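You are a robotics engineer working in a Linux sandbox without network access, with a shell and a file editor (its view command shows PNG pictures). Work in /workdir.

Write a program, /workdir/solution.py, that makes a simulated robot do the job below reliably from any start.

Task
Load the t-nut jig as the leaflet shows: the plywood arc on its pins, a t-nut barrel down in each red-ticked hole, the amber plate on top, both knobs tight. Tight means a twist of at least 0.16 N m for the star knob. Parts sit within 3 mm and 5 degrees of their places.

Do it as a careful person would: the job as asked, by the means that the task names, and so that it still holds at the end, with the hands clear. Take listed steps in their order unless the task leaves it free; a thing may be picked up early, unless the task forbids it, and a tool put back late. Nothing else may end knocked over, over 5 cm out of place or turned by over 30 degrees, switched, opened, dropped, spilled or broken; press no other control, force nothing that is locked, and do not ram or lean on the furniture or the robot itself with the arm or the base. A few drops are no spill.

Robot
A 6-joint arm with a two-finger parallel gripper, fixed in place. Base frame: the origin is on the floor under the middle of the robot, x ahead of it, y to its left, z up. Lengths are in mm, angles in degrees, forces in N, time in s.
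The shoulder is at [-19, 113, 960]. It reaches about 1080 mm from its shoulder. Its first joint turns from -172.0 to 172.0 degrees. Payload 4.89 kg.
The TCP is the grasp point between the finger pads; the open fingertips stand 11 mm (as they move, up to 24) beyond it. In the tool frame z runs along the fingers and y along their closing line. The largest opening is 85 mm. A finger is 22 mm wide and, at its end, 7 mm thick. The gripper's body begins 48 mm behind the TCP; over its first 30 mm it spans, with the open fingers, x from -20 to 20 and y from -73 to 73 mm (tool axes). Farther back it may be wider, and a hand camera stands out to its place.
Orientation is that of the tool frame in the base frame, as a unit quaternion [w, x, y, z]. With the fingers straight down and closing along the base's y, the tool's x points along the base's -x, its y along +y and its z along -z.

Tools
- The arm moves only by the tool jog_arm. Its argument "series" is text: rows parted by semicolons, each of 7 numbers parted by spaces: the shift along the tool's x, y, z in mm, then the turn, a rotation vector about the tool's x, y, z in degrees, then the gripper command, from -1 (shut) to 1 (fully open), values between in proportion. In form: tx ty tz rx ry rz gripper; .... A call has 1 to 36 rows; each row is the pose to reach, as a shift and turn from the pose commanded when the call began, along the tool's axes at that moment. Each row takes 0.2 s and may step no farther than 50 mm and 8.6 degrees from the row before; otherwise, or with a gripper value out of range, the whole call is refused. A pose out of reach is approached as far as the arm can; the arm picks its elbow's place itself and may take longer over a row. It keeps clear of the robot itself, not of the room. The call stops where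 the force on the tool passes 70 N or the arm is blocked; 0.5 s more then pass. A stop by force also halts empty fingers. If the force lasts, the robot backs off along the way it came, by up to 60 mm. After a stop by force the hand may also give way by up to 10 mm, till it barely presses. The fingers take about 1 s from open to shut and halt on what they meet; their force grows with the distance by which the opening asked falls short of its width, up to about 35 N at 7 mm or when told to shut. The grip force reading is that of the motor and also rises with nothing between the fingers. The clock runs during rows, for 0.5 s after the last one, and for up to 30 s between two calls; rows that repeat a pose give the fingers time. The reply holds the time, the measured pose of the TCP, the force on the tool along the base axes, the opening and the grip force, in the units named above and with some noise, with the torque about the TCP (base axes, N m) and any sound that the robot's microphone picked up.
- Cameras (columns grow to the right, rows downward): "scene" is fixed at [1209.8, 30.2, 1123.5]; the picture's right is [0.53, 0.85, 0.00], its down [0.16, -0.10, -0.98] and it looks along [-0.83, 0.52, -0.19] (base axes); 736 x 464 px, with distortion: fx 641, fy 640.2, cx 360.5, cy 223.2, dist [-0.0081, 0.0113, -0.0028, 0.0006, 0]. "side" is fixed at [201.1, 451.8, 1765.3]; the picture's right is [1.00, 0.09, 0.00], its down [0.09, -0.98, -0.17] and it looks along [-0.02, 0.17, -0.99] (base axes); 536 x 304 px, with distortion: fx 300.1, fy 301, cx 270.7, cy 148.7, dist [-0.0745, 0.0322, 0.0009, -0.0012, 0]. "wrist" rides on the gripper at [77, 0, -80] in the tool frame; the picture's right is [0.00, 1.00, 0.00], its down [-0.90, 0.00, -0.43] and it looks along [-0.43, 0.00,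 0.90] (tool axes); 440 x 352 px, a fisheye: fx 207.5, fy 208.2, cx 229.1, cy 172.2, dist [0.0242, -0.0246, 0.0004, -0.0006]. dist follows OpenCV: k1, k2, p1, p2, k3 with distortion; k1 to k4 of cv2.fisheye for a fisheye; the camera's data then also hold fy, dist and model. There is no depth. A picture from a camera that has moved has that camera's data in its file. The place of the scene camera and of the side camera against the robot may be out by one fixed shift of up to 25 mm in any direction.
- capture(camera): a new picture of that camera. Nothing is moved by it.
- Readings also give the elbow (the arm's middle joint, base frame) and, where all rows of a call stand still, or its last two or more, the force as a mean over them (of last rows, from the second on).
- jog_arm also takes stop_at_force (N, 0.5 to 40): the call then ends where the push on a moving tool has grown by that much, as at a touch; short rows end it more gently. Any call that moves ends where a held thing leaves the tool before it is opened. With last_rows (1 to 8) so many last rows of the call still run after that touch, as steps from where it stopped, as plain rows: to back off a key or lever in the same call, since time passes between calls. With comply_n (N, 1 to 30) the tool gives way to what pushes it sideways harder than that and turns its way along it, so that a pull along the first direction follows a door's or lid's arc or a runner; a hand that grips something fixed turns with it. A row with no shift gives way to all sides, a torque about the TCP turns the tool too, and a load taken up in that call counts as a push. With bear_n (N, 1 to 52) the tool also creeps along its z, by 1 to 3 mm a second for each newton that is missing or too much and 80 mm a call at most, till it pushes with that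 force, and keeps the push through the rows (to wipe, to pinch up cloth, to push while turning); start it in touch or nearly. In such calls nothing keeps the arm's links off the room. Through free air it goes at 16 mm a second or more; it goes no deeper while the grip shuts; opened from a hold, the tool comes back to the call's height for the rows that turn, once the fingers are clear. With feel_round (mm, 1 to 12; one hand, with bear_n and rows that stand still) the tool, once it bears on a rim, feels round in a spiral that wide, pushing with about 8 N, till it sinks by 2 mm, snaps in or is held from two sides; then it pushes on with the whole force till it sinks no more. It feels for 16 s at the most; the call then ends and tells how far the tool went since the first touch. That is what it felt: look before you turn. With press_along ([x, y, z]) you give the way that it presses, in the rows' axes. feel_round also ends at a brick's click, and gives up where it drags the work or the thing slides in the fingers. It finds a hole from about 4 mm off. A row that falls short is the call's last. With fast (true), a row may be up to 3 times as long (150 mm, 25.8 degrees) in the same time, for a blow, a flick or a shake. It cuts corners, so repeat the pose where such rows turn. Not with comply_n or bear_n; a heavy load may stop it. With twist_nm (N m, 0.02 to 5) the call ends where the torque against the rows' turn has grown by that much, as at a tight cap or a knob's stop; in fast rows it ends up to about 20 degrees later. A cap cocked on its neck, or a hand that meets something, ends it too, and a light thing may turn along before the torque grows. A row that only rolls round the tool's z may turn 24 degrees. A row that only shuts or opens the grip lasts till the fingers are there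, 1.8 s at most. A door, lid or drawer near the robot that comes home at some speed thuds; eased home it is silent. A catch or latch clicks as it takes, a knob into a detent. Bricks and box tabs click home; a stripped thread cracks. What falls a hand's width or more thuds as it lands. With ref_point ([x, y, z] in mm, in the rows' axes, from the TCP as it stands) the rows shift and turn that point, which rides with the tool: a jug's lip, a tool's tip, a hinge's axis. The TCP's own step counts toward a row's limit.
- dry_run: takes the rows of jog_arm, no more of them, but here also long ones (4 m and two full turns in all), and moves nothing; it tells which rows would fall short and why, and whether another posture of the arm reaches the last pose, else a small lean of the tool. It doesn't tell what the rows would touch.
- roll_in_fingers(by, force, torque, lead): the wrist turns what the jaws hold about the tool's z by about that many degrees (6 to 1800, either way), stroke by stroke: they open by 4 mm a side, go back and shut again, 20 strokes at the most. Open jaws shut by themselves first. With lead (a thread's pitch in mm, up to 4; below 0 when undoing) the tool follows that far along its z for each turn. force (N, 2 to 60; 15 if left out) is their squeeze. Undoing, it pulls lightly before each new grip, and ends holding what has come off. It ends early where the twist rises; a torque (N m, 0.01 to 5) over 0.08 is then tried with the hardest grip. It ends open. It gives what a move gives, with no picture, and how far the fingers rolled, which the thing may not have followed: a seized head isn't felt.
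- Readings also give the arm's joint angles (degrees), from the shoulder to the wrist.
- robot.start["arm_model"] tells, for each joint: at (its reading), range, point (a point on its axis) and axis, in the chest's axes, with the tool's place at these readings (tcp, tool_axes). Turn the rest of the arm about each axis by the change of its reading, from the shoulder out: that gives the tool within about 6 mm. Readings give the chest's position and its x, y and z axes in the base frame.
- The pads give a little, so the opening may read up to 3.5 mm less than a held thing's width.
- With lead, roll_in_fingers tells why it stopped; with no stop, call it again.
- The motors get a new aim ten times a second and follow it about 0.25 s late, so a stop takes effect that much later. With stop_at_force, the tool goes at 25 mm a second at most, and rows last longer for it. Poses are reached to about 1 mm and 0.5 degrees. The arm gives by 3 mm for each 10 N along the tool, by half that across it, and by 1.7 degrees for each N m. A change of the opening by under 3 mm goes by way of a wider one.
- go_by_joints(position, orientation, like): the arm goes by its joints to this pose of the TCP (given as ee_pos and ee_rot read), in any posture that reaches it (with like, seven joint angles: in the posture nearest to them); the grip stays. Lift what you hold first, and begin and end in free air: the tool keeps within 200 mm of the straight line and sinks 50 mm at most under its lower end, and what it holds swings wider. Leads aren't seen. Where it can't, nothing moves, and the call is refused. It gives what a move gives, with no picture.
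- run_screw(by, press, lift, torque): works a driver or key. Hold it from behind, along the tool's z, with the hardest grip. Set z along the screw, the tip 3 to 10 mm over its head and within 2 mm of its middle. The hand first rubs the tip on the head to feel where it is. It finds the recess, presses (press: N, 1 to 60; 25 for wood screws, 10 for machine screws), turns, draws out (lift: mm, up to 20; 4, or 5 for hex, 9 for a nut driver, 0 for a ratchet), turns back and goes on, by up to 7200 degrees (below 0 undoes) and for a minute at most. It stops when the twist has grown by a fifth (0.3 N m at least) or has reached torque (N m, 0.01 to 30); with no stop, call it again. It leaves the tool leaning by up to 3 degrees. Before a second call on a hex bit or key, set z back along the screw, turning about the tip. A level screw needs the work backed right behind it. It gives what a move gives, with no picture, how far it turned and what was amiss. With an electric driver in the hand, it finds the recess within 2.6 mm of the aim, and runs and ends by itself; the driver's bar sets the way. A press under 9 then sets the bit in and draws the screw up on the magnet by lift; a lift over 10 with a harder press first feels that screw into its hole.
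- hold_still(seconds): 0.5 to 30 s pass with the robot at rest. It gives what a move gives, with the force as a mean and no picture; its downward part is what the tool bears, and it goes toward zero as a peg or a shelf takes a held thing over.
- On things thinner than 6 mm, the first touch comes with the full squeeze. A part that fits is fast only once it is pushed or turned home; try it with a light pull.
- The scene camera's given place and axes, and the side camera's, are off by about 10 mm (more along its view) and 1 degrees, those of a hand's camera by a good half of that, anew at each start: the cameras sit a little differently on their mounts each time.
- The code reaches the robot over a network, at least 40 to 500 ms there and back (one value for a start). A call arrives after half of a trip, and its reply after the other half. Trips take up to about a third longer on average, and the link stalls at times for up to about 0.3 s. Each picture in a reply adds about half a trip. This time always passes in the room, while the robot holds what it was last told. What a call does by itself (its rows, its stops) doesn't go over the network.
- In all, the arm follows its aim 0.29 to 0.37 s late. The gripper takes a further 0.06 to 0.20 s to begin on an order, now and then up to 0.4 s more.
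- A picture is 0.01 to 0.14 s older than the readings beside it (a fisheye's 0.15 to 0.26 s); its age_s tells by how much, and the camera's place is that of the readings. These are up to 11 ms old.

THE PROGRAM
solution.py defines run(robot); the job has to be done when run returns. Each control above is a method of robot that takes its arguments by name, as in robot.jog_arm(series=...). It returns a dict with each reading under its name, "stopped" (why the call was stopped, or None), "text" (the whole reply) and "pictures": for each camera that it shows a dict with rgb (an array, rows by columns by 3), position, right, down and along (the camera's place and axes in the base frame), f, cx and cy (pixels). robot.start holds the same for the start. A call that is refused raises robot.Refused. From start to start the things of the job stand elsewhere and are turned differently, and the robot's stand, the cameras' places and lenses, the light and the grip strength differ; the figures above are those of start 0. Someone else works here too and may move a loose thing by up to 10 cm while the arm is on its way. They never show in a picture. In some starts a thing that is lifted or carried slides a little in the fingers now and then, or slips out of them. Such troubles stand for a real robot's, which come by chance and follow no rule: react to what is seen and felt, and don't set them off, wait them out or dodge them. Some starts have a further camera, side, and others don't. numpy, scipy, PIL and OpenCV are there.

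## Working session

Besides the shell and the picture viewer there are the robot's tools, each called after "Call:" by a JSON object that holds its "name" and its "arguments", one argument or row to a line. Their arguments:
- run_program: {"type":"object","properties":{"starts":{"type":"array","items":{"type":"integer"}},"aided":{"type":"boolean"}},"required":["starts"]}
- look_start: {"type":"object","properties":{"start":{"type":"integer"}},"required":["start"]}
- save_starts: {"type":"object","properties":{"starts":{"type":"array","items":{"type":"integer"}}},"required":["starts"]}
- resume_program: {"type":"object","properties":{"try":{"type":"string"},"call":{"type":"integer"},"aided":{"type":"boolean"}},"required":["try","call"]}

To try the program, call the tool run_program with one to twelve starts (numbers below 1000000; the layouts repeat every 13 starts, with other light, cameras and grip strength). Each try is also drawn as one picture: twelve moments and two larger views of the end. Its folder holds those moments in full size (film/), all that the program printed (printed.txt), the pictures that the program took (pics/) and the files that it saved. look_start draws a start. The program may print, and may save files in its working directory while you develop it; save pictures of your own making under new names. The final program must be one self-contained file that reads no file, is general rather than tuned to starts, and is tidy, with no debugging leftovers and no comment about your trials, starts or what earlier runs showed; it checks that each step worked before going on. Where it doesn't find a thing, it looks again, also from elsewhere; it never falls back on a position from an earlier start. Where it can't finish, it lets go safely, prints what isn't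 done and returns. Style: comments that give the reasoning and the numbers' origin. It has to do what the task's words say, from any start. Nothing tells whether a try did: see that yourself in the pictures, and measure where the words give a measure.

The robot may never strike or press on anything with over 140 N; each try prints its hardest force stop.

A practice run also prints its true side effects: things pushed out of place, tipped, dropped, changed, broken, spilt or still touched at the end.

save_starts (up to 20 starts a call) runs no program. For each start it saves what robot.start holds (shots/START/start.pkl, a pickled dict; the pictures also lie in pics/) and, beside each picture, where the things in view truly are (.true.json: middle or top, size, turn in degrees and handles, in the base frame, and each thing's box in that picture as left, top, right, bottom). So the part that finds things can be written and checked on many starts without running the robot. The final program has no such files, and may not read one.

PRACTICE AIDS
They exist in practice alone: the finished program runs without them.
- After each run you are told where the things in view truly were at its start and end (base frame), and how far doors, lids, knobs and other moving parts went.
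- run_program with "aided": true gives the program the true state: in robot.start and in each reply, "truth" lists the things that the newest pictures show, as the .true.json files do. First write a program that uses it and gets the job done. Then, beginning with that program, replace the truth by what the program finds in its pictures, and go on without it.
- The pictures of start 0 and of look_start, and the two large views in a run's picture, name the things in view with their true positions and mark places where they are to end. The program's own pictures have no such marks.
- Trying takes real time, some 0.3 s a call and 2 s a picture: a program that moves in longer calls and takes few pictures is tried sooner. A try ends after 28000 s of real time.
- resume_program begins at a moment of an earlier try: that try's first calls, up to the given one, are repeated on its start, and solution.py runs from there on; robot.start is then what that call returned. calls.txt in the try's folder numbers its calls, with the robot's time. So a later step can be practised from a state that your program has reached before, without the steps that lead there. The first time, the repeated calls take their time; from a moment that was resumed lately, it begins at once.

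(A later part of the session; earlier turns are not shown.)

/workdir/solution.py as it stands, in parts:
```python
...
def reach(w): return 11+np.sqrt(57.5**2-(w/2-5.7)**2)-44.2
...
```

```bash
cd /workdir; grep -v "^chest\|^elbow\|^joint" runs/007_start0/printed.txt | cut -c1-260 | head -75
```

```text
at arc [141.9 528.2 809. ] F [0.4, 0.8, -0.4] [0.0, 0.0, 0.02] w 72.2 0.0 t 7.0  []
grip [142.  528.3 809.1] F [-0.1, 0.1, -0.3] [0.01, 0.02, -0.02] w 0.2 28.1 t 9.4  []
    true drilled plywood arc [-5.0, 595.0, 747.0] 5.0 0
lift [141.4 528.1 896.2] F [-0.3, 0.4, -0.7] [-0.01, -0.01, 0.0] w 0.2 28.4 t 11.8  []
    true drilled plywood arc [-5.0, 595.0, 747.0] 5.0 0
over [138.6 536.  844.4] F [0.2, -0.9, -0.2] [0.0, -0.01, -0.02] w 0.2 27.7 t 15.0  []
    true drilled plywood arc [-5.0, 595.0, 747.0] 5.0 0
down [138.6 536.4 826.3] F [-0.6, -0.3, -0.3] [-0.03, -0.02, 0.0] w 0.2 27.7 t 18.1  []
hold [138.6 536.3 826.3] F [0.8, -0.3, 0.5] [-0.03, 0.0, 0.0] w 0.2 28.4 t 19.3  []
    true drilled plywood arc [-5.0, 595.0, 747.0] 5.0 0
    true drilled plywood arc [-5.0, 595.0, 747.0] 5.0 0
at nut [138.5 536.  821.5] F [-0.5, -0.2, -0.4] [0.0, -0.01, -0.04] w 31.6 0.0 t 29.9  []
grip [138.4 536.  821.5] F [0.0, 0.0, 0.4] [0.02, -0.01, -0.02] w 0.0 28.0 t 31.8  []
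lift [138.4 536.3 907.4] F [0.4, -0.2, 0.6] [-0.01, 0.0, 0.02] w 0.0 28.5 t 33.9  []
    true long t-nut [-25.0, 679.0, 748.0] 130.0 0
over [137.7 537.4 858.3] F [1.0, -0.1, 0.0] [-0.01, -0.03, 0.0] w 0.0 28.5 t 37.1  []
down [137.7 537.2 842.4] F [0.4, -1.3, -0.7] [-0.01, 0.0, 0.03] w 0.0 28.4 t 40.6  []
hold [137.8 537.2 842.4] F [0.8, -0.2, -1.4] [-0.01, -0.01, -0.02] w 0.0 28.3 t 41.9  []
at nut [138.5 537.3 816.9] F [0.4, -1.2, -0.6] [0.0, 0.0, 0.04] w 31.7 0.1 t 52.0  []
grip [138.5 537.3 816.9] F [-0.2, 0.3, -0.5] [-0.02, 0.01, 0.0] w 0.1 27.8 t 53.9  []
lift [138.5 536.8 902. ] F [-0.3, -0.2, -0.2] [-0.01, -0.02, 0.0] w 0.1 27.9 t 56.0  []
    true long t-nut [108.0, 621.0, 748.0] 160.0 0
over [112.5 494.8 853.3] F [0.4, -0.4, 0.0] [0.0, -0.05, -0.03] w 0.1 28.4 t 59.5  []
down [112.6 494.8 837.3] F [-0.1, 0.1, 1.1] [0.01, 0.0, -0.01] w 0.1 28.2 t 63.0  []
hold [112.6 494.7 837.4] F [1.2, 0.6, -0.9] [-0.02, 0.02, 0.01] w 0.1 28.0 t 64.3  []
at nut [112.2 494.7 812.2] F [0.3, -0.3, 0.9] [0.0, 0.01, 0.01] w 31.6 0.0 t 74.6  []
grip [112.2 494.7 812.2] F [0.3, 0.5, 0.8] [-0.03, 0.02, 0.02] w 0.1 28.2 t 76.5  []
lift [114.6 493.8 896.9] F [0.5, 0.2, -0.2] [0.0, 0.03, 0.02] w 0.1 28.2 t 78.6  []
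    true long t-nut [102.0, 555.0, 748.0] 55.0 0
over [112.1 495.1 848.8] F [0.0, -0.1, -0.5] [0.03, 0.03, 0.01] w 0.1 28.1 t 82.7  []
down [112.2 495.1 832.9] F [-0.5, -1.3, -0.7] [0.01, -0.01, 0.02] w 0.1 28.2 t 86.2  []
hold [112.2 495.1 833. ] F [-0.4, -1.3, 0.2] [-0.01, 0.0, 0.01] w 0.1 28.2 t 87.5  []
grip [113.3 496.1 785. ] F [0.0, 0.8, 0.1] [0.0, -0.01, -0.01] w 0.1 27.8 t 100.5  []
    true amber pressure plate [301.0, 565.0, 745.0] 177.0 0
    true amber pressure plate [301.0, 565.0, 745.0] 177.0 0
over [106.1 491.  848.8] F [0.2, 0.4, -0.1] [0.02, 0.0, -0.02] w 0.1 28.2 t 106.3  []
    true amber pressure plate [301.0, 565.0, 745.0] 177.0 0
down [105.6 491.3 816.8] F [-0.1, -0.3, 0.0] [-0.03, 0.01, -0.01] w 0.1 28.2 t 110.8  []
hold [105.6 491.3 816.9] F [-0.2, -0.3, 0.4] [0.02, 0.01, 0.02] w 0.1 27.8 t 112.1  []
    true amber pressure plate [301.0, 565.0, 745.0] 177.0 0
    true amber pressure plate [301.0, 565.0, 745.0] 177.0 0
grip [191.1 644.3 773.3] F [-1.1, -0.3, -0.1] [0.0, 0.0, -0.01] w 35.0 33.8 t 127.1  []
    true star knob [192.0, 644.0, 753.0] 15.0 0
    true star knob [194.0, 645.0, 858.0] 15.0 0
over [266.6 771.6 838.3] F [0.5, 0.0, -0.6] [0.0, 0.01, 0.01] w 35.0 34.1 t 134.2  []
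    true star knob [267.0, 772.0, 818.0] 90.0 0
down [265.8 771.9 833.1] F [-1.3, 1.0, 0.8] [-0.01, 0.03, -0.01] w 35.0 33.9 t 137.0 stopped in row 9: the force on the tool changed by as much as was asked; the commanded pose now lies on the row's line, as far along as the tool got []
hold [265.8 771.9 833.1] F [0.2, 0.7, 0.0] [0.02, 0.01, -0.01] w 35.0 33.2 t 138.3  []
    true star knob [266.0, 773.0, 812.0] 90.0 0
t: 206.8
ee_pos: [266.0, 773.0, 830.6]
ee_rot: [0.001, 0.704, 0.71, -0.001]
contact_force: [0.0, 0.5, -0.1]
mean force: [-0.05, -0.09, -0.03]
ft_torque: [0.0, -0.02, -0.01]
gripper_width: 51.5
finger_force: 0.1
fingers rolled: 1080.0
strokes: 7
    true star knob [266.0, 773.0, 809.0] 91.0 0
t: 273.2
ee_pos: [266.1, 773.1, 828.4]
ee_rot: [-0.006, 0.7, 0.714, -0.002]
contact_force: [0.1, 0.2, -0.2]
mean force: [-0.13, 0.13, -0.28]
ft_torque: [-0.02, 0.02, -0.04]
gripper_width: 51.5
finger_force: 0.1
fingers rolled: 900.0
strokes: 6
    true star knob [266.0, 773.0, 805.0] -89.0 0
```

```bash
cd /workdir; mkdir -p parts; cat > parts/00_head.py <<'E'
import itertools

import cv2
import numpy as np
from scipy import ndimage
from scipy.optimize import least_squares, minimize
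from scipy.spatial.transform import Rotation

UP = np.array([0.0, 0.0, 1.0])


class Trouble(Exception):
    """A step did not go as planned; the caller looks again or gives up."""


def turn(axis, degrees):
    return Rotation.from_euler(axis, degrees, degrees=True).as_matrix()


def rotvec(matrix):
    return Rotation.from_matrix(matrix).as_rotvec(degrees=True)


def from_rotvec(vector):
    return Rotation.from_rotvec(vector, degrees=True).as_matrix()


def wrap(degrees, period=360.0):
    return (degrees + period / 2) % period - period / 2


def heading(vector):
    return float(np.degrees(np.arctan2(vector[1], vector[0])))


def unit(degrees):
    """The level unit vector with this heading."""
    return np.array([np.cos(np.radians(degrees)), np.sin(np.radians(degrees)), 0.0])


def at_height(point, z):
    return np.array([point[0], point[1], z], float)


def apart(a, b):
    """Level distance between two points."""
    return float(np.hypot(a[0] - b[0], a[1] - b[1]))


def hand_pose(yaw, lean=0.0):
    """Fingers down with the camera on the side that yaw points to; a positive lean lifts the camera."""
    x = unit(yaw)
    return np.column_stack([x, np.cross(-UP, x), -UP]) @ turn('y', lean)


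def finger_reach(opening):
    """How far the fingertips stand beyond the TCP: the fingers swing on 57.5 mm links (11 mm open, 24 mm shut)."""
    return np.sqrt(57.5 ** 2 - (opening / 2 - 5.7) ** 2) - 33.3
E
cat > parts/10_arm.py <<'E'


# ------------------------------------------------------------------------------------------------ the arm

class Arm:
    """Moves the tool to poses in the base frame.

    Rows count from the commanded pose, and the tool scatters round that by about 0.5 mm. So the commanded pose is
    kept here, rather than taken from each reading, which would add the scatter up."""

    def __init__(self, robot):
        self.robot = robot
        start = robot.start
        self.model = {key: np.array(value, float) for key, value in start['arm_model'].items()}
        self.chest, self.chest_axes = np.array(start['chest position']), np.array(start['chest axes']).T
        self.read(start)
        self.aim, self.aim_axes = self.tcp, self.axes
        self.opening = min(self.width, 85.0)

    def read(self, reply):
        w, x, y, z = reply['ee_rot']
        self.tcp, self.axes = np.array(reply['ee_pos'], float), Rotation.from_quat([x, y, z, w]).as_matrix()
        self.joints = np.array(reply['joint angles'], float)
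        self.width = reply['gripper_width']
        self.force = np.array(reply.get('mean force', reply['contact_force']), float)
        self.reply = reply
        return reply

    def chain(self, joints):
        """TCP, tool axes, and each joint's point and axis at these joint angles."""
        model, axes, shift = self.model, self.chest_axes, self.chest
        points, directions = [], []
        for point, axis, change in zip(model['point'], model['axis'], joints - model['at']):
            points.append(axes @ point + shift)
            directions.append(axes @ axis)
            step = cv2.Rodrigues(axis * np.radians(change))[0]
            axes, shift = axes @ step, shift + axes @ (point - step @ point)
        return axes @ model['tcp'] + shift, axes @ model['tool_axes'].T, np.array(points), np.array(directions)

    def solve(self, tcp, axes, joints):
        """Joint angles for a pose, in the posture of the given ones; None when out of reach."""
        joints = joints.copy()
        for _ in range(25):
            now, now_axes, points, directions = self.chain(joints)
            # An error of 1 rad weighs like 300 mm.
            error = np.r_[tcp - now, 300 * cv2.Rodrigues(axes @ now_axes.T)[0].ravel()]
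            if np.linalg.norm(error) < 1.0:
                return joints
            jacobian = np.hstack([np.cross(directions, now - points), 300 * directions]).T
            step = np.degrees(jacobian.T @ np.linalg.solve(jacobian @ jacobian.T + 25 * np.eye(6), error))
            joints += step * min(1.0, 20 / np.abs(step).max())
        return None

    def allowed(self, joints, spare=4.0):
        low, high = self.model['range'].T
        return joints is not None and bool(np.all(((joints > low + spare) & (joints < high - spare)) | (low == high)))

    def path(self, tcp, axes, step=45.0, since=None):
        """Poses on the straight way to a pose, and the joint angles at its end; None if the joints allow no way.

        The tool's lean and its roll change evenly. The roll goes the long way round if the wrist's stop bars the short."""
        start, start_axes, joints = since or (self.aim, self.aim_axes, self.joints)
        leans, yaws = [], []
        for frame in (start_axes, axes):
            pivot = np.cross(-UP, frame[:, 2])
            lean = pivot / max(np.linalg.norm(pivot), 1e-9) * np.degrees(np.arccos(np.clip(-frame[2, 2], -1, 1)))
            leans.append(lean)
            yaws.append(heading(from_rotvec(-lean) @ frame[:, 0]))
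        short = wrap(yaws[1] - yaws[0])
        for roll in (short, short - np.copysign(360, short)):
            angle = np.hypot(roll, np.linalg.norm(leans[1] - leans[0]))
            count = int(max(1, np.ceil(np.linalg.norm(tcp - start) / step), np.ceil(angle / 7.5)))
            poses = [(start + k * (tcp - start),
                      from_rotvec(leans[0] + k * (leans[1] - leans[0])) @ hand_pose(yaws[0] + k * roll))
                     for k in np.arange(1, count + 1) / count]
            angles = joints
            for pose in poses[:-1][2::3] + poses[-1:]:
                angles = self.solve(*pose, angles)
                if not self.allowed(angles):
                    break
            else:
                return poses, angles
        return None

    def jog(self, poses, **options):
        grip = np.clip(self.opening / 42.5 - 1, -1, 1)
        rows = [np.r_[self.aim_axes.T @ (tcp - self.aim), rotvec(self.aim_axes.T @ axes), grip] for tcp, axes in poses]
        series = '; '.join(' '.join('%.3f' % value for value in row) for row in rows)
        return self.read(self.robot.jog_arm(series=series, **options))

    def move(self, tcp, axes=None, step=45.0, opening=None, settle=False, **options):
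        """Goes straight to a pose, `step` mm a row. Returns True if a touch that was asked for ended the move."""
        tcp, axes = np.array(tcp, float), self.aim_axes if axes is None else axes
        way = self.path(tcp, axes, step)
        if way is None:
            raise Trouble('a pose is out of reach')
        if opening is not None:
            self.opening = opening
        poses = way[0] + way[0][-1:] * settle
        # 22 rows turn by 165 degrees at most, so that a call's rotation vectors never wrap.
        batch = 22 if np.linalg.norm(rotvec(self.aim_axes.T @ poses[0][1])) > 4.5 else 36
        for first in range(0, len(poses), batch):
            rows = poses[first:first + batch]
            stopped = self.jog(rows, **options)['stopped']
            astray = np.linalg.norm(self.tcp - rows[-1][0]) > 6 or np.linalg.norm(rotvec(self.axes.T @ rows[-1][1])) > 3
            if stopped or astray or 'comply_n' in options:
                self.aim, self.aim_axes = self.tcp, self.axes
            else:
                self.aim, self.aim_axes = rows[-1]
            if stopped and 'stop_at_force' in options:
                return True
            if stopped or astray:
                raise Trouble('the arm fell short of its aim (%s)' % stopped)
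        return False

    def grip(self, opening):
        """Sets the opening (0: shut, with full force) and returns the width that the fingers came to."""
        self.opening = opening
        self.jog([(self.aim, self.aim_axes)] * 2)
        return self.width

    def rest(self, seconds=0.5):
        return self.read(self.robot.hold_still(seconds=seconds))
E
cat > dev/testlib.py <<'E'
import pickle, time
np.set_printoptions(suppress=True,linewidth=170,precision=2)
LOG=[]
def show(a,tag):
    r=a.reply; print(tag,a.tcp,'F',r['contact_force'],r['ft_torque'],'w',r['gripper_width'],r['finger_force'],'t',r['t'],(r['stopped'] or '')[:60],[(k,v) for k,v in r.items() if 'sound' in k or 'hear' in k])
def shot(a,tag,name=None,near=None,cam='wrist'):
    r=a.robot.capture(camera=cam)
    LOG.append(dict(tag=tag,p=a.tcp.copy(),R=a.axes.copy(),cam=cam,pic=r['pictures'][cam],w=a.width,truth=r.get('truth')))
    pickle.dump(LOG,open('log.pkl','wb'))
    out=[]
    for t in r.get('truth',[]):
        if name and name in t['name'] and (near is None or apart(t['centre'],near)<25): print('    true',len(LOG)-1,tag,t['centre'],t['yaw'],t['tilt']); out.append(t)
    return out
E
cat > dev/t1.py <<'E'
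B=np.array([150.2,760.68,0])
def hole(col,k):
    a=np.radians(22.5*col); r=119.1+12.67*k
    return B+[r*np.sin(a),r*np.cos(a)-119.1,0]
def run(robot):
    T=time.time()
    a=Arm(robot); D=hand_pose
    n=unit(95.5); g=np.array([-3.93,591.57,0])+19*n
    a.move(g+[0,0,900],D(5.5)); a.move(g+[0,0,790],opening=72,settle=True); a.move(g+[0,0,761.8],step=10,settle=True); show(a,'at arc')
    a.grip(0); show(a,'grip'); shot(a,'arc grip','arc')
    a.move(g+[0,0,850],step=20,settle=True); show(a,'lift'); shot(a,'arc lift','arc')
    t=B+[0,19,0]
    a.move(t+[0,0,850],D(0)); a.move(t+[0,0,761.8+18+17],settle=True); show(a,'over'); shot(a,'arc over','arc')
    a.move(t+[0,0,761.8+18-1],step=2,comply_n=3,stop_at_force=12); show(a,'down'); shot(a,'arc down','arc')
    a.grip(70); a.move(a.aim+[0,0,80],step=20,settle=True); shot(a,'arc left','arc')
    for nut,yaw,(c,k) in (([-25,679],0,(0,3)),([108,621],-90,(0,1)),([102,555],0,(1,0))):
        p=np.array(nut+[0.]); a.move(p+[0,0,860],D(yaw),opening=32); a.move(p+[0,0,800],settle=True); shot(a,'nut'); a.move(p+[0,0,775],step=10,settle=True); show(a,'at nut')
        a.grip(0); show(a,'grip'); a.move(p+[0,0,860],step=20,settle=True); shot(a,'nut lift','t-nut',p)
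        h=hole(c,k); a.move(h+[0,0,860],D(-90-22.5*c)); a.move(h+[0,0,775+33+4],settle=True); show(a,'over'); shot(a,'nut over','t-nut',h)
        a.move(h+[0,0,775+33-12],step=1.5,comply_n=2,stop_at_force=8); show(a,'down'); shot(a,'nut down','t-nut',h)
        a.grip(30); show(a,'open'); a.move(a.aim+[0,0,60],step=20,settle=True); shot(a,'nut left','t-nut',h)
    p=np.array([301,565,0.]); a.move(p+[0,0,870],D(-3),opening=72); a.move(p+[0,0,790],settle=True); a.move(p+[0,0,761.5],step=10,settle=True); a.grip(0); show(a,'grip'); shot(a,'plate grip','plate')
    a.move(p+[0,0,880],step=20,settle=True); shot(a,'plate lift','plate')
    t=B+[0,12,0]; a.move(t+[0,0,880],D(0)); a.move(t+[0,0,761.5+60+5],settle=True); show(a,'over'); shot(a,'plate over','plate')
    a.move(t+[0,0,761.5+33],step=2,comply_n=3,stop_at_force=12); show(a,'down'); shot(a,'plate down','plate')
    a.grip(70); a.move(a.aim+[0,0,80],step=20,settle=True); shot(a,'plate left','plate')
    p=np.array([192,645,0.]); a.move(p+[0,0,880],D(-135),opening=48); a.move(p+[0,0,810],settle=True); shot(a,'knob'); a.move(p+[0,0,777],step=10,settle=True); a.grip(0); show(a,'grip')
    a.move(p+[0,0,880],step=20,settle=True); shot(a,'knob lift','knob',p)
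    t=B+[116,12,0]; a.move(t+[0,0,880],D(-90)); a.move(t+[0,0,777+60+5],settle=True); show(a,'over'); shot(a,'knob over','knob',t)
    a.move(t+[0,0,777+45],step=1.5,comply_n=3,stop_at_force=8); show(a,'down'); shot(a,'knob down','knob',t)
    print('real',time.time()-T)
    for k in range(5):
        r=a.read(robot.roll_in_fingers(by=1800,force=20,torque=0.3,lead=1.25)); show(a,'rolled'); print(r['text'].split('chest axes')[1][60:]); shot(a,'knob rolled','knob',t)
        if r['stopped']: break
    print('real',time.time()-T)
E
cat parts/00_head.py parts/10_arm.py dev/testlib.py dev/t1.py > solution.py; cat > /tmp/k.py <<'E'
exec(open('solution.py').read())
class R: start=pickle.load(open('shots/0/start.pkl','rb'))
a=Arm(R); print(a.chain(a.joints)[:2])
L=pickle.load(open('runs/004_start0/log.pkl','rb'))
t=time.time()
for i in (1,4,12,13,21):
    w=a.path(L[i]['p'],L[i]['R']); print(len(w[0]),w[1])
print(time.time()-t)
print(hand_pose(0,30)[:,0])
E
python3 /tmp/k.py
```

```text
(array([ 386.93,  391.42, 1023.44]), array([[-1.,  0.,  0.],
       [ 0.,  1.,  0.],
       [-0.,  0., -1.]]))
13 [ 66.97  41.49   0.    62.77 127.31  80.31 -20.97]
12 [ 72.56  42.44   0.    67.48 110.07  89.95 -17.28]
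24 [  72.29   43.04    0.     69.14  112.07   89.68 -107.59]
24 [ 83.51  27.25   0.   101.62 128.91  90.34 -96.27]
13 [ 45.68  37.97   0.    93.97 131.81  90.23 -44.64]
0.06264114379882812
[0.87 0.   0.5 ]
```

Call:
{"name": "run_program", "arguments": {
  "starts": [0],
  "aided": true
}}

```text
start 0: the program crashed; ended at 84 s after 55 calls; force stops 0; side effects: tj nut1 is still touched; picture: runs/008_start0/film.png
truly, at the start (base frame, mm): drilled plywood arc middle [-5.0, 595.0, 747.0], turned 5.0 degrees; long t-nut middle [152.0, 571.0, 747.0], turned 85.0 degrees; long t-nut middle [102.0, 555.0, 748.0], turned 55.0 degrees; long t-nut middle [108.0, 621.0, 748.0], turned 160.0 degrees; long t-nut middle [164.0, 535.0, 747.0], turned 126.0 degrees; long t-nut middle [-25.0, 679.0, 748.0], turned 130.0 degrees; long t-nut middle [112.0, 859.0, 748.0], turned -41.0 degrees; amber pressure plate middle [301.0, 565.0, 745.0], turned 177.0 degrees; star knob middle [475.0, 862.0, 753.0], turned -97.0 degrees; star knob middle [192.0, 645.0, 753.0], turned 15.0 degrees; black spacer middle [580.0, 661.0, 765.0], turned 0.0 degrees
truly, at the end (base frame, mm): drilled plywood arc middle [149.0, 767.0, 773.0], turned 1.0 degrees; long t-nut middle [152.0, 571.0, 747.0], turned 85.0 degrees; long t-nut middle [197.0, 755.0, 791.0], turned -56.0 degrees; long t-nut middle [150.0, 787.0, 784.0], turned -165.0 degrees; long t-nut middle [164.0, 535.0, 747.0], turned 126.0 degrees; long t-nut middle [147.0, 836.0, 748.0], turned -37.0 degrees; long t-nut middle [112.0, 859.0, 748.0], turned -41.0 degrees; amber pressure plate middle [301.0, 565.0, 745.0], turned 177.0 degrees; star knob middle [475.0, 862.0, 753.0], turned -97.0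 degrees; star knob middle [192.0, 645.0, 753.0], turned 15.0 degrees; leaflet middle [269.0, 1035.0, 873.0], turned 9.0 degrees; t-nut board middle [-85.0, 788.0, 749.0], turned 0.0 degrees; middle bushing middle [580.0, 757.0, 770.0], turned 0.0 degrees; purple pen blank middle [580.0, 805.0, 784.0], turned 0.0 degrees; end bushing middle [580.0, 709.0, 767.0], turned 0.0 degrees; left peg board middle [580.0, 733.0, 760.0], turned 0.0 degrees
0.0 0
down [148.5 781.7 795.3] F [-0.7, -0.1, -1.1] [0.07, -0.01, 0.0] w 62.8 34.2 t 21.8 stopped in row 6: the force on the tool changed by as much a []
    true 3 arc down [148.0, 768.0, 778.0] 0.0 3
    true 4 arc left [148.0, 767.0, 773.0] 0.0 10
at nut [-24.9 678.7 774.4] F [-0.3, 0.8, 0.5] [-0.01, -0.02, -0.01] w 31.4 0.1 t 31.6  []
grip [-24.9 678.7 774.7] F [0.4, -0.2, 1.2] [0.03, 0.0, 0.01] w 21.6 34.3 t 33.6  []
    true 6 nut lift [-24.0, 679.0, 834.0] 130.0 1
over [149.6 799.2 810.8] F [-1.3, -0.7, -0.4] [0.0, 0.03, 0.02] w 21.6 34.1 t 41.1  []
    true 7 nut over [150.0, 799.0, 784.0] 40.0 1
down [149.8 799.4 810.3] F [-0.1, 0.4, 1.2] [0.01, 0.01, 0.01] w 21.6 34.4 t 43.5 stopped in row 6: the force on the tool changed by as much a []
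    true 8 nut down [150.0, 799.0, 783.0] 40.0 1
open [149.7 799.3 810.3] F [0.2, 0.3, 0.4] [0.01, 0.02, 0.02] w 30.4 0.0 t 45.6  []
at nut [109.1 621.5 775.3] F [-1.2, -0.6, 0.0] [0.0, 0.04, 0.03] w 32.6 0.0 t 53.2  []
grip [109.2 621.5 775.3] F [0.3, -0.5, -0.1] [0.01, 0.0, 0.01] w 21.4 35.0 t 54.9  []
    true 11 nut lift [110.0, 621.0, 833.0] 159.0 1
over [150.9 773.7 815.4] F [-0.2, -3.3, 10.3] [-0.14, -0.02, 0.01] w 21.4 34.5 t 60.6  []
    true 12 nut over [150.0, 773.0, 788.0] 159.0 3
down [150.8 775.1 815.3] F [0.7, -0.3, 1.9] [-0.02, -0.03, 0.0] w 21.4 34.8 t 62.8 stopped in row 5: the force on the tool changed by as much a []
    true 13 nut down [151.0, 774.0, 788.0] 159.0 5
open [151.1 774.5 814.5] F [-0.4, -0.1, -0.5] [0.0, -0.02, -0.01] w 30.5 0.0 t 65.1  []
    true 14 nut left [150.0, 787.0, 784.0] -165.0 71
at nut [102.4 554.6 775.9] F [-0.1, 0.0, -0.5] [-0.03, -0.02, 0.01] w 32.4 0.1 t 74.1  []
grip [102.3 554.6 776.1] F [-0.6, -0.7, 0.5] [0.01, 0.01, 0.01] w 21.9 35.3 t 76.0  []
    true 16 nut lift [102.0, 555.0, 830.0] 55.0 1
Traceback (most recent call last):
  File "solution.py", line 213, in run
    h=hole(c,k); a.move(h+[0,0,860],D(-90-22.5*c)); a.move(h+[0,0,775+33+4],settle=True); show(a,'over'); shot(a,'nut over','t-nut',h)
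                                                    ~~~~~~^^^^^^^^^^^^^^^^^^^^^^^^^^^^^^
  File "solution.py", line 171, in move
    raise Trouble('the arm fell short of its aim (%s)' % stopped)
<run_path>.Trouble: the arm fell short of its aim (None)
```

```bash
cd /workdir; cat runs/008_start0/printed.txt | cut -c1-200 | head -52
```

```text
at arc [ -5.9 609.9 762.3] F [-0.3, -0.7, -0.2] [0.01, 0.02, -0.02] w 72.5 0.1 t 10.5  []
grip [ -5.9 609.8 762.6] F [-0.6, -1.0, 0.7] [0.01, 0.17, 0.06] w 62.2 33.8 t 12.8  []
    true 0 arc grip [-5.0, 596.0, 748.0] 5.0 0
lift [ -5.3 610.  850.1] F [-0.1, 0.2, -0.7] [0.02, -0.03, -0.03] w 62.2 34.0 t 15.4  []
    true 1 arc lift [-4.0, 596.0, 835.0] 5.0 0
over [148.  781.1 797.6] F [0.0, 0.4, -1.6] [0.04, 0.02, 0.06] w 62.2 33.3 t 19.4  []
    true 2 arc over [148.0, 767.0, 778.0] 0.0 0
down [148.5 781.7 795.3] F [-0.7, -0.1, -1.1] [0.07, -0.01, 0.0] w 62.8 34.2 t 21.8 stopped in row 6: the force on the tool changed by as much a []
    true 3 arc down [148.0, 768.0, 778.0] 0.0 3
    true 4 arc left [148.0, 767.0, 773.0] 0.0 10
at nut [-24.9 678.7 774.4] F [-0.3, 0.8, 0.5] [-0.01, -0.02, -0.01] w 31.4 0.1 t 31.6  []
grip [-24.9 678.7 774.7] F [0.4, -0.2, 1.2] [0.03, 0.0, 0.01] w 21.6 34.3 t 33.6  []
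    true 6 nut lift [-24.0, 679.0, 834.0] 130.0 1
over [149.6 799.2 810.8] F [-1.3, -0.7, -0.4] [0.0, 0.03, 0.02] w 21.6 34.1 t 41.1  []
    true 7 nut over [150.0, 799.0, 784.0] 40.0 1
down [149.8 799.4 810.3] F [-0.1, 0.4, 1.2] [0.01, 0.01, 0.01] w 21.6 34.4 t 43.5 stopped in row 6: the force on the tool changed by as much a []
    true 8 nut down [150.0, 799.0, 783.0] 40.0 1
open [149.7 799.3 810.3] F [0.2, 0.3, 0.4] [0.01, 0.02, 0.02] w 30.4 0.0 t 45.6  []
at nut [109.1 621.5 775.3] F [-1.2, -0.6, 0.0] [0.0, 0.04, 0.03] w 32.6 0.0 t 53.2  []
grip [109.2 621.5 775.3] F [0.3, -0.5, -0.1] [0.01, 0.0, 0.01] w 21.4 35.0 t 54.9  []
    true 11 nut lift [110.0, 621.0, 833.0] 159.0 1
over [150.9 773.7 815.4] F [-0.2, -3.3, 10.3] [-0.14, -0.02, 0.01] w 21.4 34.5 t 60.6  []
    true 12 nut over [150.0, 773.0, 788.0] 159.0 3
down [150.8 775.1 815.3] F [0.7, -0.3, 1.9] [-0.02, -0.03, 0.0] w 21.4 34.8 t 62.8 stopped in row 5: the force on the tool changed by as much a []
    true 13 nut down [151.0, 774.0, 788.0] 159.0 5
open [151.1 774.5 814.5] F [-0.4, -0.1, -0.5] [0.0, -0.02, -0.01] w 30.5 0.0 t 65.1  []
    true 14 nut left [150.0, 787.0, 784.0] -165.0 71
at nut [102.4 554.6 775.9] F [-0.1, 0.0, -0.5] [-0.03, -0.02, 0.01] w 32.4 0.1 t 74.1  []
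grip [102.3 554.6 776.1] F [-0.6, -0.7, 0.5] [0.01, 0.01, 0.01] w 21.9 35.3 t 76.0  []
    true 16 nut lift [102.0, 555.0, 830.0] 55.0 1
Traceback (most recent call last):
  File "solution.py", line 213, in run
    h=hole(c,k); a.move(h+[0,0,860],D(-90-22.5*c)); a.move(h+[0,0,775+33+4],settle=True); show(a,'over'); shot(a,'nut over','t-nut',h)
                                                    ~~~~~~^^^^^^^^^^^^^^^^^^^^^^^^^^^^^^
  File "solution.py", line 171, in move
    raise Trouble('the arm fell short of its aim (%s)' % stopped)
<run_path>.Trouble: the arm fell short of its aim (None)
```

```bash
cd /workdir; cat > dev/t2.py <<'E'
def run(robot):
    a=Arm(robot); D=hand_pose
    def raw(p,R=None,step=45,rep=0,**kw):
        R=a.aim_axes if R is None else R
        poses=a.path(np.array(p,float),R,step)[0]; a.jog(poses+poses[-1:]*rep,**kw); a.aim,a.aim_axes=poses[-1]
        return '%s %s |'%((a.tcp-a.aim).round(1),rotvec(a.aim_axes.T@a.axes).round(1))
    np.set_printoptions(formatter={'float':lambda x:'%4.1f'%x})
    a.move([300,700,900],D(-90))
    for mode in ('plain','comply','complystill','complyup'):
      print(mode)
      for k in range(5):
        p=np.array([100+250*(k%2),650+60*(k%3),900.]); R=D(-90+20*(k%3))
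        s=raw(p,R); s+=raw(p-[0,0,40])
        for j in range(3):
            if mode=='plain': s+=raw(a.aim-[0,0,2],rep=1)
            if mode=='comply': s+=raw(a.aim-[0,0,2],rep=1,comply_n=20)
            if mode=='complystill': s+=raw(a.aim,rep=1,comply_n=20)
            if mode=='complyup': s+=raw(a.aim-[0,0,6],step=1,comply_n=20)
        print(s.replace('[','').replace(']',','))
E
cat parts/00_head.py parts/10_arm.py dev/testlib.py dev/t2.py > solution.py
```

```text
(no output)
```

Call:
{"name": "run_program", "arguments": {
  "starts": [0]
}}

```text
start 0: the program ran to its end; ended at 169 s after 101 calls; force stops 0; side effects: none; picture: runs/009_start0/film.png
truly, at the start (base frame, mm): drilled plywood arc middle [-5.0, 595.0, 747.0], turned 5.0 degrees; long t-nut middle [152.0, 571.0, 747.0], turned 85.0 degrees; long t-nut middle [102.0, 555.0, 748.0], turned 55.0 degrees; long t-nut middle [108.0, 621.0, 748.0], turned 160.0 degrees; long t-nut middle [164.0, 535.0, 747.0], turned 126.0 degrees; long t-nut middle [-25.0, 679.0, 748.0], turned 130.0 degrees; long t-nut middle [112.0, 859.0, 748.0], turned -41.0 degrees; amber pressure plate middle [301.0, 565.0, 745.0], turned 177.0 degrees; star knob middle [475.0, 862.0, 753.0], turned -97.0 degrees; star knob middle [192.0, 645.0, 753.0], turned 15.0 degrees; black spacer middle [580.0, 661.0, 765.0], turned 0.0 degrees
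truly, at the end (base frame, mm): drilled plywood arc middle [-5.0, 595.0, 747.0], turned 5.0 degrees; long t-nut middle [152.0, 571.0, 747.0], turned 85.0 degrees; long t-nut middle [102.0, 555.0, 748.0], turned 55.0 degrees; long t-nut middle [108.0, 621.0, 748.0], turned 160.0 degrees; long t-nut middle [164.0, 535.0, 747.0], turned 126.0 degrees; long t-nut middle [-25.0, 679.0, 748.0], turned 130.0 degrees; long t-nut middle [112.0, 859.0, 748.0], turned -41.0 degrees; amber pressure plate middle [301.0, 565.0, 745.0], turned 177.0 degrees; star knob middle [475.0, 862.0, 753.0], turned -97.0 degrees; star knob middle [192.0, 645.0, 753.0], turned 15.0 degrees; t-nut board middle [-85.0, 788.0, 749.0], turned 0.0 degrees; leaflet middle [269.0, 1035.0, 873.0], turned 9.0 degrees
2.1, -0.2 -0.1  0.2, |-0.6 -0.1 -1.1, -0.2  0.0 -0.0, |-0.8  0.1 -1.0,  0.0  0.0 -0.0, |-0.8  0.0 -1.1,  0.0  0.0 -0.0, |-0.6  0.0 -1.3,  0.0  0.0 -0.0, |
-1.9  1.1 -1.5, -0.2  0.1 -0.1, |-1.6 -0.1  0.3, -0.1  0.1 -0.1, |-1.8 -0.4 -0.5, -0.1  0.1 -0.1, |-1.8 -0.1 -0.5, -0.1  0.1 -0.1, |-1.7  0.0 -0.6, -0.1  0.1 -0.1, |
-5.7  2.3 -0.1,  0.1 -0.0  0.3, |-5.5  1.8 -1.9,  0.1 -0.0 -0.2, |-5.5  1.6 -2.1,  0.3  0.0 -0.2, |-5.5  1.5 -1.9,  0.1 -0.0 -0.2, |-5.1  1.1 -1.9,  0.1 -0.0 -0.2, |
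-5.7  1.5 -2.8, -0.0 -0.3 -0.2, |-6.9  1.6 -3.0, -0.1 -0.1 -0.2, |-6.4  2.1 -2.9, -0.2  0.0 -0.2, |-6.6  2.1 -2.8, -0.1 -0.1 -0.2, |-6.5  2.3 -3.0, -0.1 -0.1 -0.2, |
-4.2  2.9 -1.9,  0.1 -0.2  0.2, |-5.5  2.5 -4.8,  0.1 -0.2  0.2, |-5.3  2.5 -4.4,  0.1 -0.2  0.2, |-5.3  2.4 -4.4,  0.1 -0.2  0.2, |-5.4  2.6 -4.1,  0.1 -0.2  0.2, |
complystill
-5.5  2.5 -4.0, -0.2 -0.1 -0.2, |-4.8  4.0 -2.6, -0.2  0.0 -0.2, |-4.9  3.7 -2.6, -0.2  0.0 -0.2, |-4.9  3.7 -2.6, -0.2  0.0 -0.2, |-4.9  3.7 -2.6, -0.2  0.0 -0.2, |
-4.0  2.7 -3.6,  0.0  0.0 -0.1, |-4.6  3.4 -3.0,  0.2  0.0  0.0, |-4.5  3.2 -2.5,  0.2  0.0  0.0, |-4.5  3.1 -2.6,  0.2  0.0  0.0, |-4.5  3.1 -2.6,  0.2  0.0  0.0, |
-4.2  4.0 -4.2,  0.2 -0.2  0.1, |-3.6  4.8 -2.1, -0.0 -0.1  0.1, |-3.5  4.7 -1.9, -0.1  0.0  0.1, |-3.5  4.7 -2.0, -0.1  0.0  0.1, |-3.5  4.7 -2.0, -0.1  0.0  0.1, |
-2.7  5.6 -2.9,  0.2 -0.0 -0.0, |-3.2  4.6 -4.2,  0.0  0.0 -0.1, |-3.1  4.7 -4.0,  0.1 -0.1 -0.1, |-3.1  4.7 -4.0,  0.2 -0.0 -0.1, |-3.1  4.7 -4.0,  0.2 -0.0 -0.1, |
-2.9  4.9 -2.5,  0.1  0.2  0.0, |-4.1  5.0 -2.4,  0.1  0.1  0.0, |-4.0  4.9 -2.3,  0.1  0.1  0.0, |-4.0  4.9 -2.3,  0.1  0.1  0.0, |-4.0  4.9 -2.3,  0.1  0.1  0.0, |
complyup
-3.0  5.3 -3.7, -0.2  0.1  0.2, |-5.9  5.5 -2.0, -0.1  0.1  0.2, |-5.6  5.4 -2.0,  0.0  0.0  0.2, |-5.4  5.2 -2.7,  0.0  0.0  0.2, |-5.5  5.5 -2.6,  0.0  0.0  0.2, |
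-6.7  6.8 -2.6,  0.1  0.1  0.0, |-6.2  6.4 -2.7,  0.1  0.1  0.0, |-6.4  6.3 -2.7,  0.2  0.1  0.0, |-6.3  6.5 -2.8,  0.2  0.1  0.0, |-6.2  6.7 -2.5,  0.2  0.1  0.0, |
-4.9  5.6 -2.0,  0.1 -0.0 -0.2, |-5.1  5.6 -3.1,  0.1 -0.0 -0.2, |-5.0  5.8 -2.4,  0.1 -0.0 -0.2, |-5.2  5.7 -2.6,  0.1 -0.0 -0.2, |-5.2  5.7 -2.9,  0.1 -0.0 -0.2, |
-5.2  5.8 -1.8, -0.1 -0.2 -0.2, |-6.3  6.3 -1.8, -0.0 -0.2 -0.2, |-6.6  6.2 -1.7, -0.0 -0.3 -0.2, |-6.3  6.2 -1.6, -0.0 -0.3 -0.2, |-6.4  6.5 -1.4, -0.0 -0.3 -0.2, |
-6.8  5.1 -2.5,  0.1 -0.1  0.0, |-7.2  4.8 -1.4,  0.0 -0.2  0.0, |-7.2  4.4 -1.1,  0.0 -0.2  0.0, |-7.1  4.4 -1.4,  0.0 -0.2  0.0, |-7.3  4.5 -1.9,  0.0 -0.2  0.0, |
```

```bash
cd /workdir; head -9 runs/009_start0/printed.txt
```

```text
plain
-0.2 -1.2  0.4,  0.0  0.0  0.1, | 1.2 -2.9  0.9, -0.2  0.1  0.1, | 0.3 -2.6  1.0, -0.2  0.1  0.1, | 0.9 -1.6 -0.1, -0.2  0.1  0.1, | 0.1 -1.1 -0.1, -0.2  0.1  0.1, |
-2.2  2.5  1.3, -0.1 -0.1  0.0, |-1.0  2.7  0.3,  0.1 -0.1  0.0, |-1.8  2.1  0.0,  0.1 -0.1  0.0, |-0.9  1.5 -0.2,  0.1 -0.1  0.0, |-0.1  1.0 -0.2,  0.1 -0.1  0.0, |
 0.1  1.7  1.4,  0.2 -0.4 -0.1, | 0.9  2.5  0.9, -0.0 -0.1 -0.1, | 0.1  1.7  0.7, -0.0 -0.1 -0.1, |-0.2  1.1  1.0, -0.0 -0.1 -0.1, |-0.1  1.1  0.9, -0.0 -0.1 -0.1, |
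 0.2 -1.3 -0.8,  0.0  0.0 -0.0, | 0.3 -0.6 -0.5, -0.1  0.1 -0.0, | 0.8  0.2 -0.6,  0.0  0.0 -0.0, | 0.4 -0.9  0.4,  0.0  0.0 -0.0, | 0.9  0.3 -0.4,  0.0  0.0 -0.0, |
 0.8 -0.4 -0.1,  0.0  0.0  0.2, | 0.6 -0.9 -0.9,  0.0  0.0  0.2, | 0.6 -0.4 -0.7,  0.0  0.0  0.2, | 0.6 -0.2  0.4,  0.0  0.0  0.2, |-0.3  0.2 -0.4,  0.0  0.0  0.2, |
comply
-0.7  0.1 -2.1, -0.2 -0.1  0.2, |-0.6 -0.1 -1.1, -0.2  0.0 -0.0, |-0.8  0.1 -1.0,  0.0  0.0 -0.0, |-0.8  0.0 -1.1,  0.0  0.0 -0.0, |-0.6  0.0 -1.3,  0.0  0.0 -0.0, |
-1.9  1.1 -1.5, -0.2  0.1 -0.1, |-1.6 -0.1  0.3, -0.1  0.1 -0.1, |-1.8 -0.4 -0.5, -0.1  0.1 -0.1, |-1.8 -0.1 -0.5, -0.1  0.1 -0.1, |-1.7  0.0 -0.6, -0.1  0.1 -0.1, |
```

```bash
cd /workdir; python3 - <<'E'
s=open('parts/10_arm.py').read()
s=s.replace('''    def grip(self, opening):''','''    def ease(self, tcp, axes=None, step=2.0, comply_n=20, **options):
        """A short, exact move. A yielding call counts from where the tool is and follows its rows to about 0.2 mm."""
        axes = self.aim_axes if axes is None else axes
        self.aim, self.aim_axes = self.tcp, self.axes
        return self.move(tcp, axes, step, comply_n=comply_n, **options)

    def grip(self, opening):''')
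open('parts/10_arm.py','w').write(s)
E
cat > dev/t1.py <<'E'
B=np.array([150.2,760.68,0])
def hole(col,k):
    a=np.radians(22.5*col); r=119.1+12.67*k
    return B+[r*np.sin(a),r*np.cos(a)-119.1,0]
def run(robot):
    T=time.time()
    a=Arm(robot); D=hand_pose
    def fine(p,R):
        s='   fine %s %s'%(a.tcp-p-[0,0,8],rotvec(R.T@a.axes))
        for dz in (4,2,0):
            a.ease(p+[0,0,dz],R); s+=' | %s %s'%(a.tcp-p-[0,0,dz],rotvec(R.T@a.axes))
        print(s)
    n=unit(95.5); g=np.array([-3.93,591.57,0])+19*n
    a.move(g+[0,0,900],D(5.5)); a.move(g+[0,0,790],opening=72); a.move(g+[0,0,769.8],step=10); fine(g+[0,0,761.8],D(5.5))
    a.grip(0); show(a,'grip'); 
    a.move(g+[0,0,850],step=20,settle=True); shot(a,'arc lift','arc')
    t=B+[0,19,0]
    a.move(t+[0,0,850],D(0)); a.move(t+[0,0,761.8+18+15+8]); fine(t+[0,0,761.8+18+15],D(0)); shot(a,'arc over','arc')
    a.ease(t+[0,0,761.8+18-1],D(0),step=2,comply_n=3,stop_at_force=12); show(a,'down'); shot(a,'arc down','arc')
    a.grip(70); a.move(a.aim+[0,0,80],step=20,settle=True); shot(a,'arc left','arc')
    for nut,yaw,(c,k) in (([-25,679],0,(0,3)),([108,621],-90,(0,1)),([102,555],0,(1,0))):
        p=np.array(nut+[0.]); a.move(p+[0,0,860],D(yaw),opening=32); a.move(p+[0,0,783]); fine(p+[0,0,775],D(yaw))
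        a.grip(0); show(a,'grip'); a.move(p+[0,0,860],step=20,settle=True); shot(a,'nut lift','t-nut',p)
        h=hole(c,k); R=D(-90-22.5*c); a.move(h+[0,0,860],R); a.move(h+[0,0,775+33+10]); fine(h+[0,0,775+33+2],R); shot(a,'nut over','t-nut',h)
        a.ease(h+[0,0,775+33-12],R,step=1.5,comply_n=2,stop_at_force=8); show(a,'down'); shot(a,'nut down','t-nut',h)
        a.grip(30); a.move(a.aim+[0,0,60],step=20,settle=True); shot(a,'nut left','t-nut',h)
    p=np.array([301,565,0.]); a.move(p+[0,0,870],D(-3),opening=72); a.move(p+[0,0,769.5]); fine(p+[0,0,761.5],D(-3)); a.grip(0); show(a,'grip'); shot(a,'plate grip','plate')
    a.move(p+[0,0,880],step=20,settle=True); shot(a,'plate lift','plate')
    t=B+[0,12,0]; a.move(t+[0,0,880],D(0)); a.move(t+[0,0,761.5+60+11]); fine(t+[0,0,761.5+63],D(0)); shot(a,'plate over','plate')
    a.ease(t+[0,0,761.5+33],D(0),step=2,comply_n=3,stop_at_force=12); show(a,'down'); shot(a,'plate down','plate')
    a.grip(70); a.move(a.aim+[0,0,80],step=20,settle=True); shot(a,'plate left','plate')
    p=np.array([192,645,0.]); a.move(p+[0,0,880],D(-135),opening=48); a.move(p+[0,0,785]); fine(p+[0,0,777],D(-135)); a.grip(0); show(a,'grip')
    a.move(p+[0,0,880],step=20,settle=True); shot(a,'knob lift','knob',p)
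    t=B+[116,12,0]; a.move(t+[0,0,880],D(-90)); a.move(t+[0,0,777+60+11]); fine(t+[0,0,777+63],D(-90)); shot(a,'knob over','knob',t)
    a.ease(t+[0,0,777+45],D(-90),step=1.5,comply_n=3,stop_at_force=8); show(a,'down'); shot(a,'knob down','knob',t)
    print('real',time.time()-T)
    for k in range(5):
        r=a.read(robot.roll_in_fingers(by=1800,force=20,torque=0.3,lead=1.25)); show(a,'rolled'); print(r['text'].split('chest axes')[1][52:]); shot(a,'knob rolled','knob',t)
        if r['stopped']: break
    print('real',time.time()-T)
E
cat parts/00_head.py parts/10_arm.py dev/testlib.py dev/t1.py > solution.py
```

```text
(no output)
```

Call:
{"name": "run_program", "arguments": {
  "starts": [0],
  "aided": true
}}

```text
start 0: the program ran to its end; ended at 354 s after 120 calls; force stops 0; side effects: none; picture: runs/010_start0/film.png
truly, at the start (base frame, mm): drilled plywood arc middle [-5.0, 595.0, 747.0], turned 5.0 degrees; long t-nut middle [152.0, 571.0, 747.0], turned 85.0 degrees; long t-nut middle [102.0, 555.0, 748.0], turned 55.0 degrees; long t-nut middle [108.0, 621.0, 748.0], turned 160.0 degrees; long t-nut middle [164.0, 535.0, 747.0], turned 126.0 degrees; long t-nut middle [-25.0, 679.0, 748.0], turned 130.0 degrees; long t-nut middle [112.0, 859.0, 748.0], turned -41.0 degrees; amber pressure plate middle [301.0, 565.0, 745.0], turned 177.0 degrees; star knob middle [475.0, 862.0, 753.0], turned -97.0 degrees; star knob middle [192.0, 645.0, 753.0], turned 15.0 degrees; black spacer middle [580.0, 661.0, 765.0], turned 0.0 degrees
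truly, at the end (base frame, mm): drilled plywood arc middle [150.0, 764.0, 765.0], turned 0.0 degrees; long t-nut middle [152.0, 571.0, 747.0], turned 85.0 degrees; long t-nut middle [47.0, 585.0, 748.0], turned 58.0 degrees; long t-nut middle [150.0, 773.0, 774.0], turned 160.0 degrees; long t-nut middle [164.0, 535.0, 747.0], turned 126.0 degrees; long t-nut middle [150.0, 798.0, 774.0], turned 40.0 degrees; long t-nut middle [112.0, 859.0, 748.0], turned -41.0 degrees; amber pressure plate middle [150.0, 772.0, 786.0], turned -180.0 degrees; star knob middle [475.0, 862.0, 753.0], turned -97.0 degrees; star knob middle [266.0, 773.0, 805.0], turned 62.0 degrees; leaflet middle [269.0, 1035.0, 873.0], turned 9.0 degrees; purple pen blank middle [580.0, 805.0, 784.0], turned 0.0 degrees; middle bushing middle [580.0, 757.0, 770.0], turned 0.0 degrees; left peg board middle [580.0, 733.0, 760.0], turned 0.0 degrees; end bushing middle [580.0, 709.0, 767.0], turned 0.0 degrees; black spacer middle [580.0, 661.0, 765.0], turned 0.0 degrees
  fine [-1.58 -0.91 -1.8 ] [0.22 0.29 0.09] | [-1.18  0.39  0.  ] [0.19 0.13 0.09] | [ 0.72 -0.31 -0.3 ] [-0.22 -0.29 -0.07] | [0.12 0.69 0.3 ] [ 0.22  0.29 -0.07]
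down [195.3 751.5 796.8] F [-0.7, -1.1, 1.8] [-0.06, 0.04, 0.04] w 0.2 25.0 t 110.7  []
   fine [ 0.4 -1.4 -1.8] [ 0.11 -0.12  0.21] | [ 0.  -0.2  0. ] [-0.11  0.35 -0.25] | [ 0.2 -0.3 -0.1] [ 0.23 -0.12 -0.25] | [-0.7  0.3 -0.1] [-0.35 -0.33  0.21]
grip [300.3 565.2 761.6] F [0.0, 0.8, -0.6] [-0.01, 0.0, 0.03] w 57.9 33.8 t 126.1  []
    true 16 plate grip [300.0, 565.0, 745.0] 177.0 0
    true 17 plate lift [301.0, 565.0, 864.0] 177.0 0
   fine [ 0.7  -0.18 -1.1 ] [-0.23  0.34  0.  ] | [0.   0.52 0.3 ] [ 0.   -0.23  0.  ] | [ 0.   -0.78  0.4 ] [0.46 0.11 0.  ] | [ 0.5   0.02 -0.4 ] [ 0.   -0.23  0.  ]
    true 18 plate over [151.0, 773.0, 805.0] -180.0 0
down [149.8 772.9 805.4] F [-0.2, -0.5, 1.7] [0.03, 0.04, -0.01] w 57.9 33.0 t 142.3 stopped in row 14: the force on the tool changed by as much  []
    true 19 plate down [150.0, 773.0, 786.0] -180.0 0
    true 20 plate left [150.0, 772.0, 786.0] 180.0 2
   fine [ 0.   0.7 -2.8] [-0.26  0.02 -0.03] | [-0.4  0.   0. ] [ 0.3  -0.12 -0.03] | [-0.3  0.1  0.1] [-0.26  0.02 -0.03] | [ 0.9 -0.3  0.1] [ 0.15 -0.06 -0.03]
grip [192.8 644.7 777.2] F [-0.1, 0.6, -0.4] [0.0, -0.01, -0.02] w 34.8 34.9 t 158.3  []
    true 21 knob lift [192.0, 646.0, 856.0] 15.0 0
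   fine [-0.8   1.82 -1.3 ] [0.16 0.   0.08] | [-0.1  -0.08  0.5 ] [-0.49  0.16  0.16] | [ 0.2  -0.18 -0.3 ] [0.16 0.   0.16] | [ 0.1  -0.08 -0.2 ] [ 0.16  0.   -0.32]
    true 22 knob over [266.0, 773.0, 815.0] 60.0 0
down [266.1 773.  836.9] F [-0.8, -0.1, 1.0] [-0.02, 0.02, 0.01] w 34.8 34.6 t 170.5 stopped in row 7: the force on the tool changed by as much a []
    true 23 knob down [266.0, 773.0, 812.0] 60.0 0
real 199.42983317375183
rolled [266.  773.4 834. ] F [0.3, -1.0, -0.1] [0.04, -0.03, 0.0] w 51.6 0.0 t 240.3  []
]
fingers rolled: 1080.0
strokes: 7
    true 24 knob rolled [266.0, 773.0, 809.0] 60.0 0
rolled [266.3 773.1 831.9] F [0.2, -0.8, 0.4] [-0.01, 0.0, -0.05] w 51.6 0.1 t 308.4  []
]
fingers rolled: 900.0
strokes: 6
    true 25 knob rolled [266.0, 773.0, 805.0] -120.0 0
rolled [266.2 772.8 832. ] F [-0.3, -0.8, -0.5] [0.0, -0.02, 0.03] w 51.6 0.0 t 353.8 the twist at the wrist rose to the torque asked for []
]
fingers rolled: 181.0
strokes: 5
stopped: the twist at the wrist rose to the torque asked for
    true 26 knob rolled [266.0, 773.0, 805.0] 62.0 0
real 365.9865074157715
```

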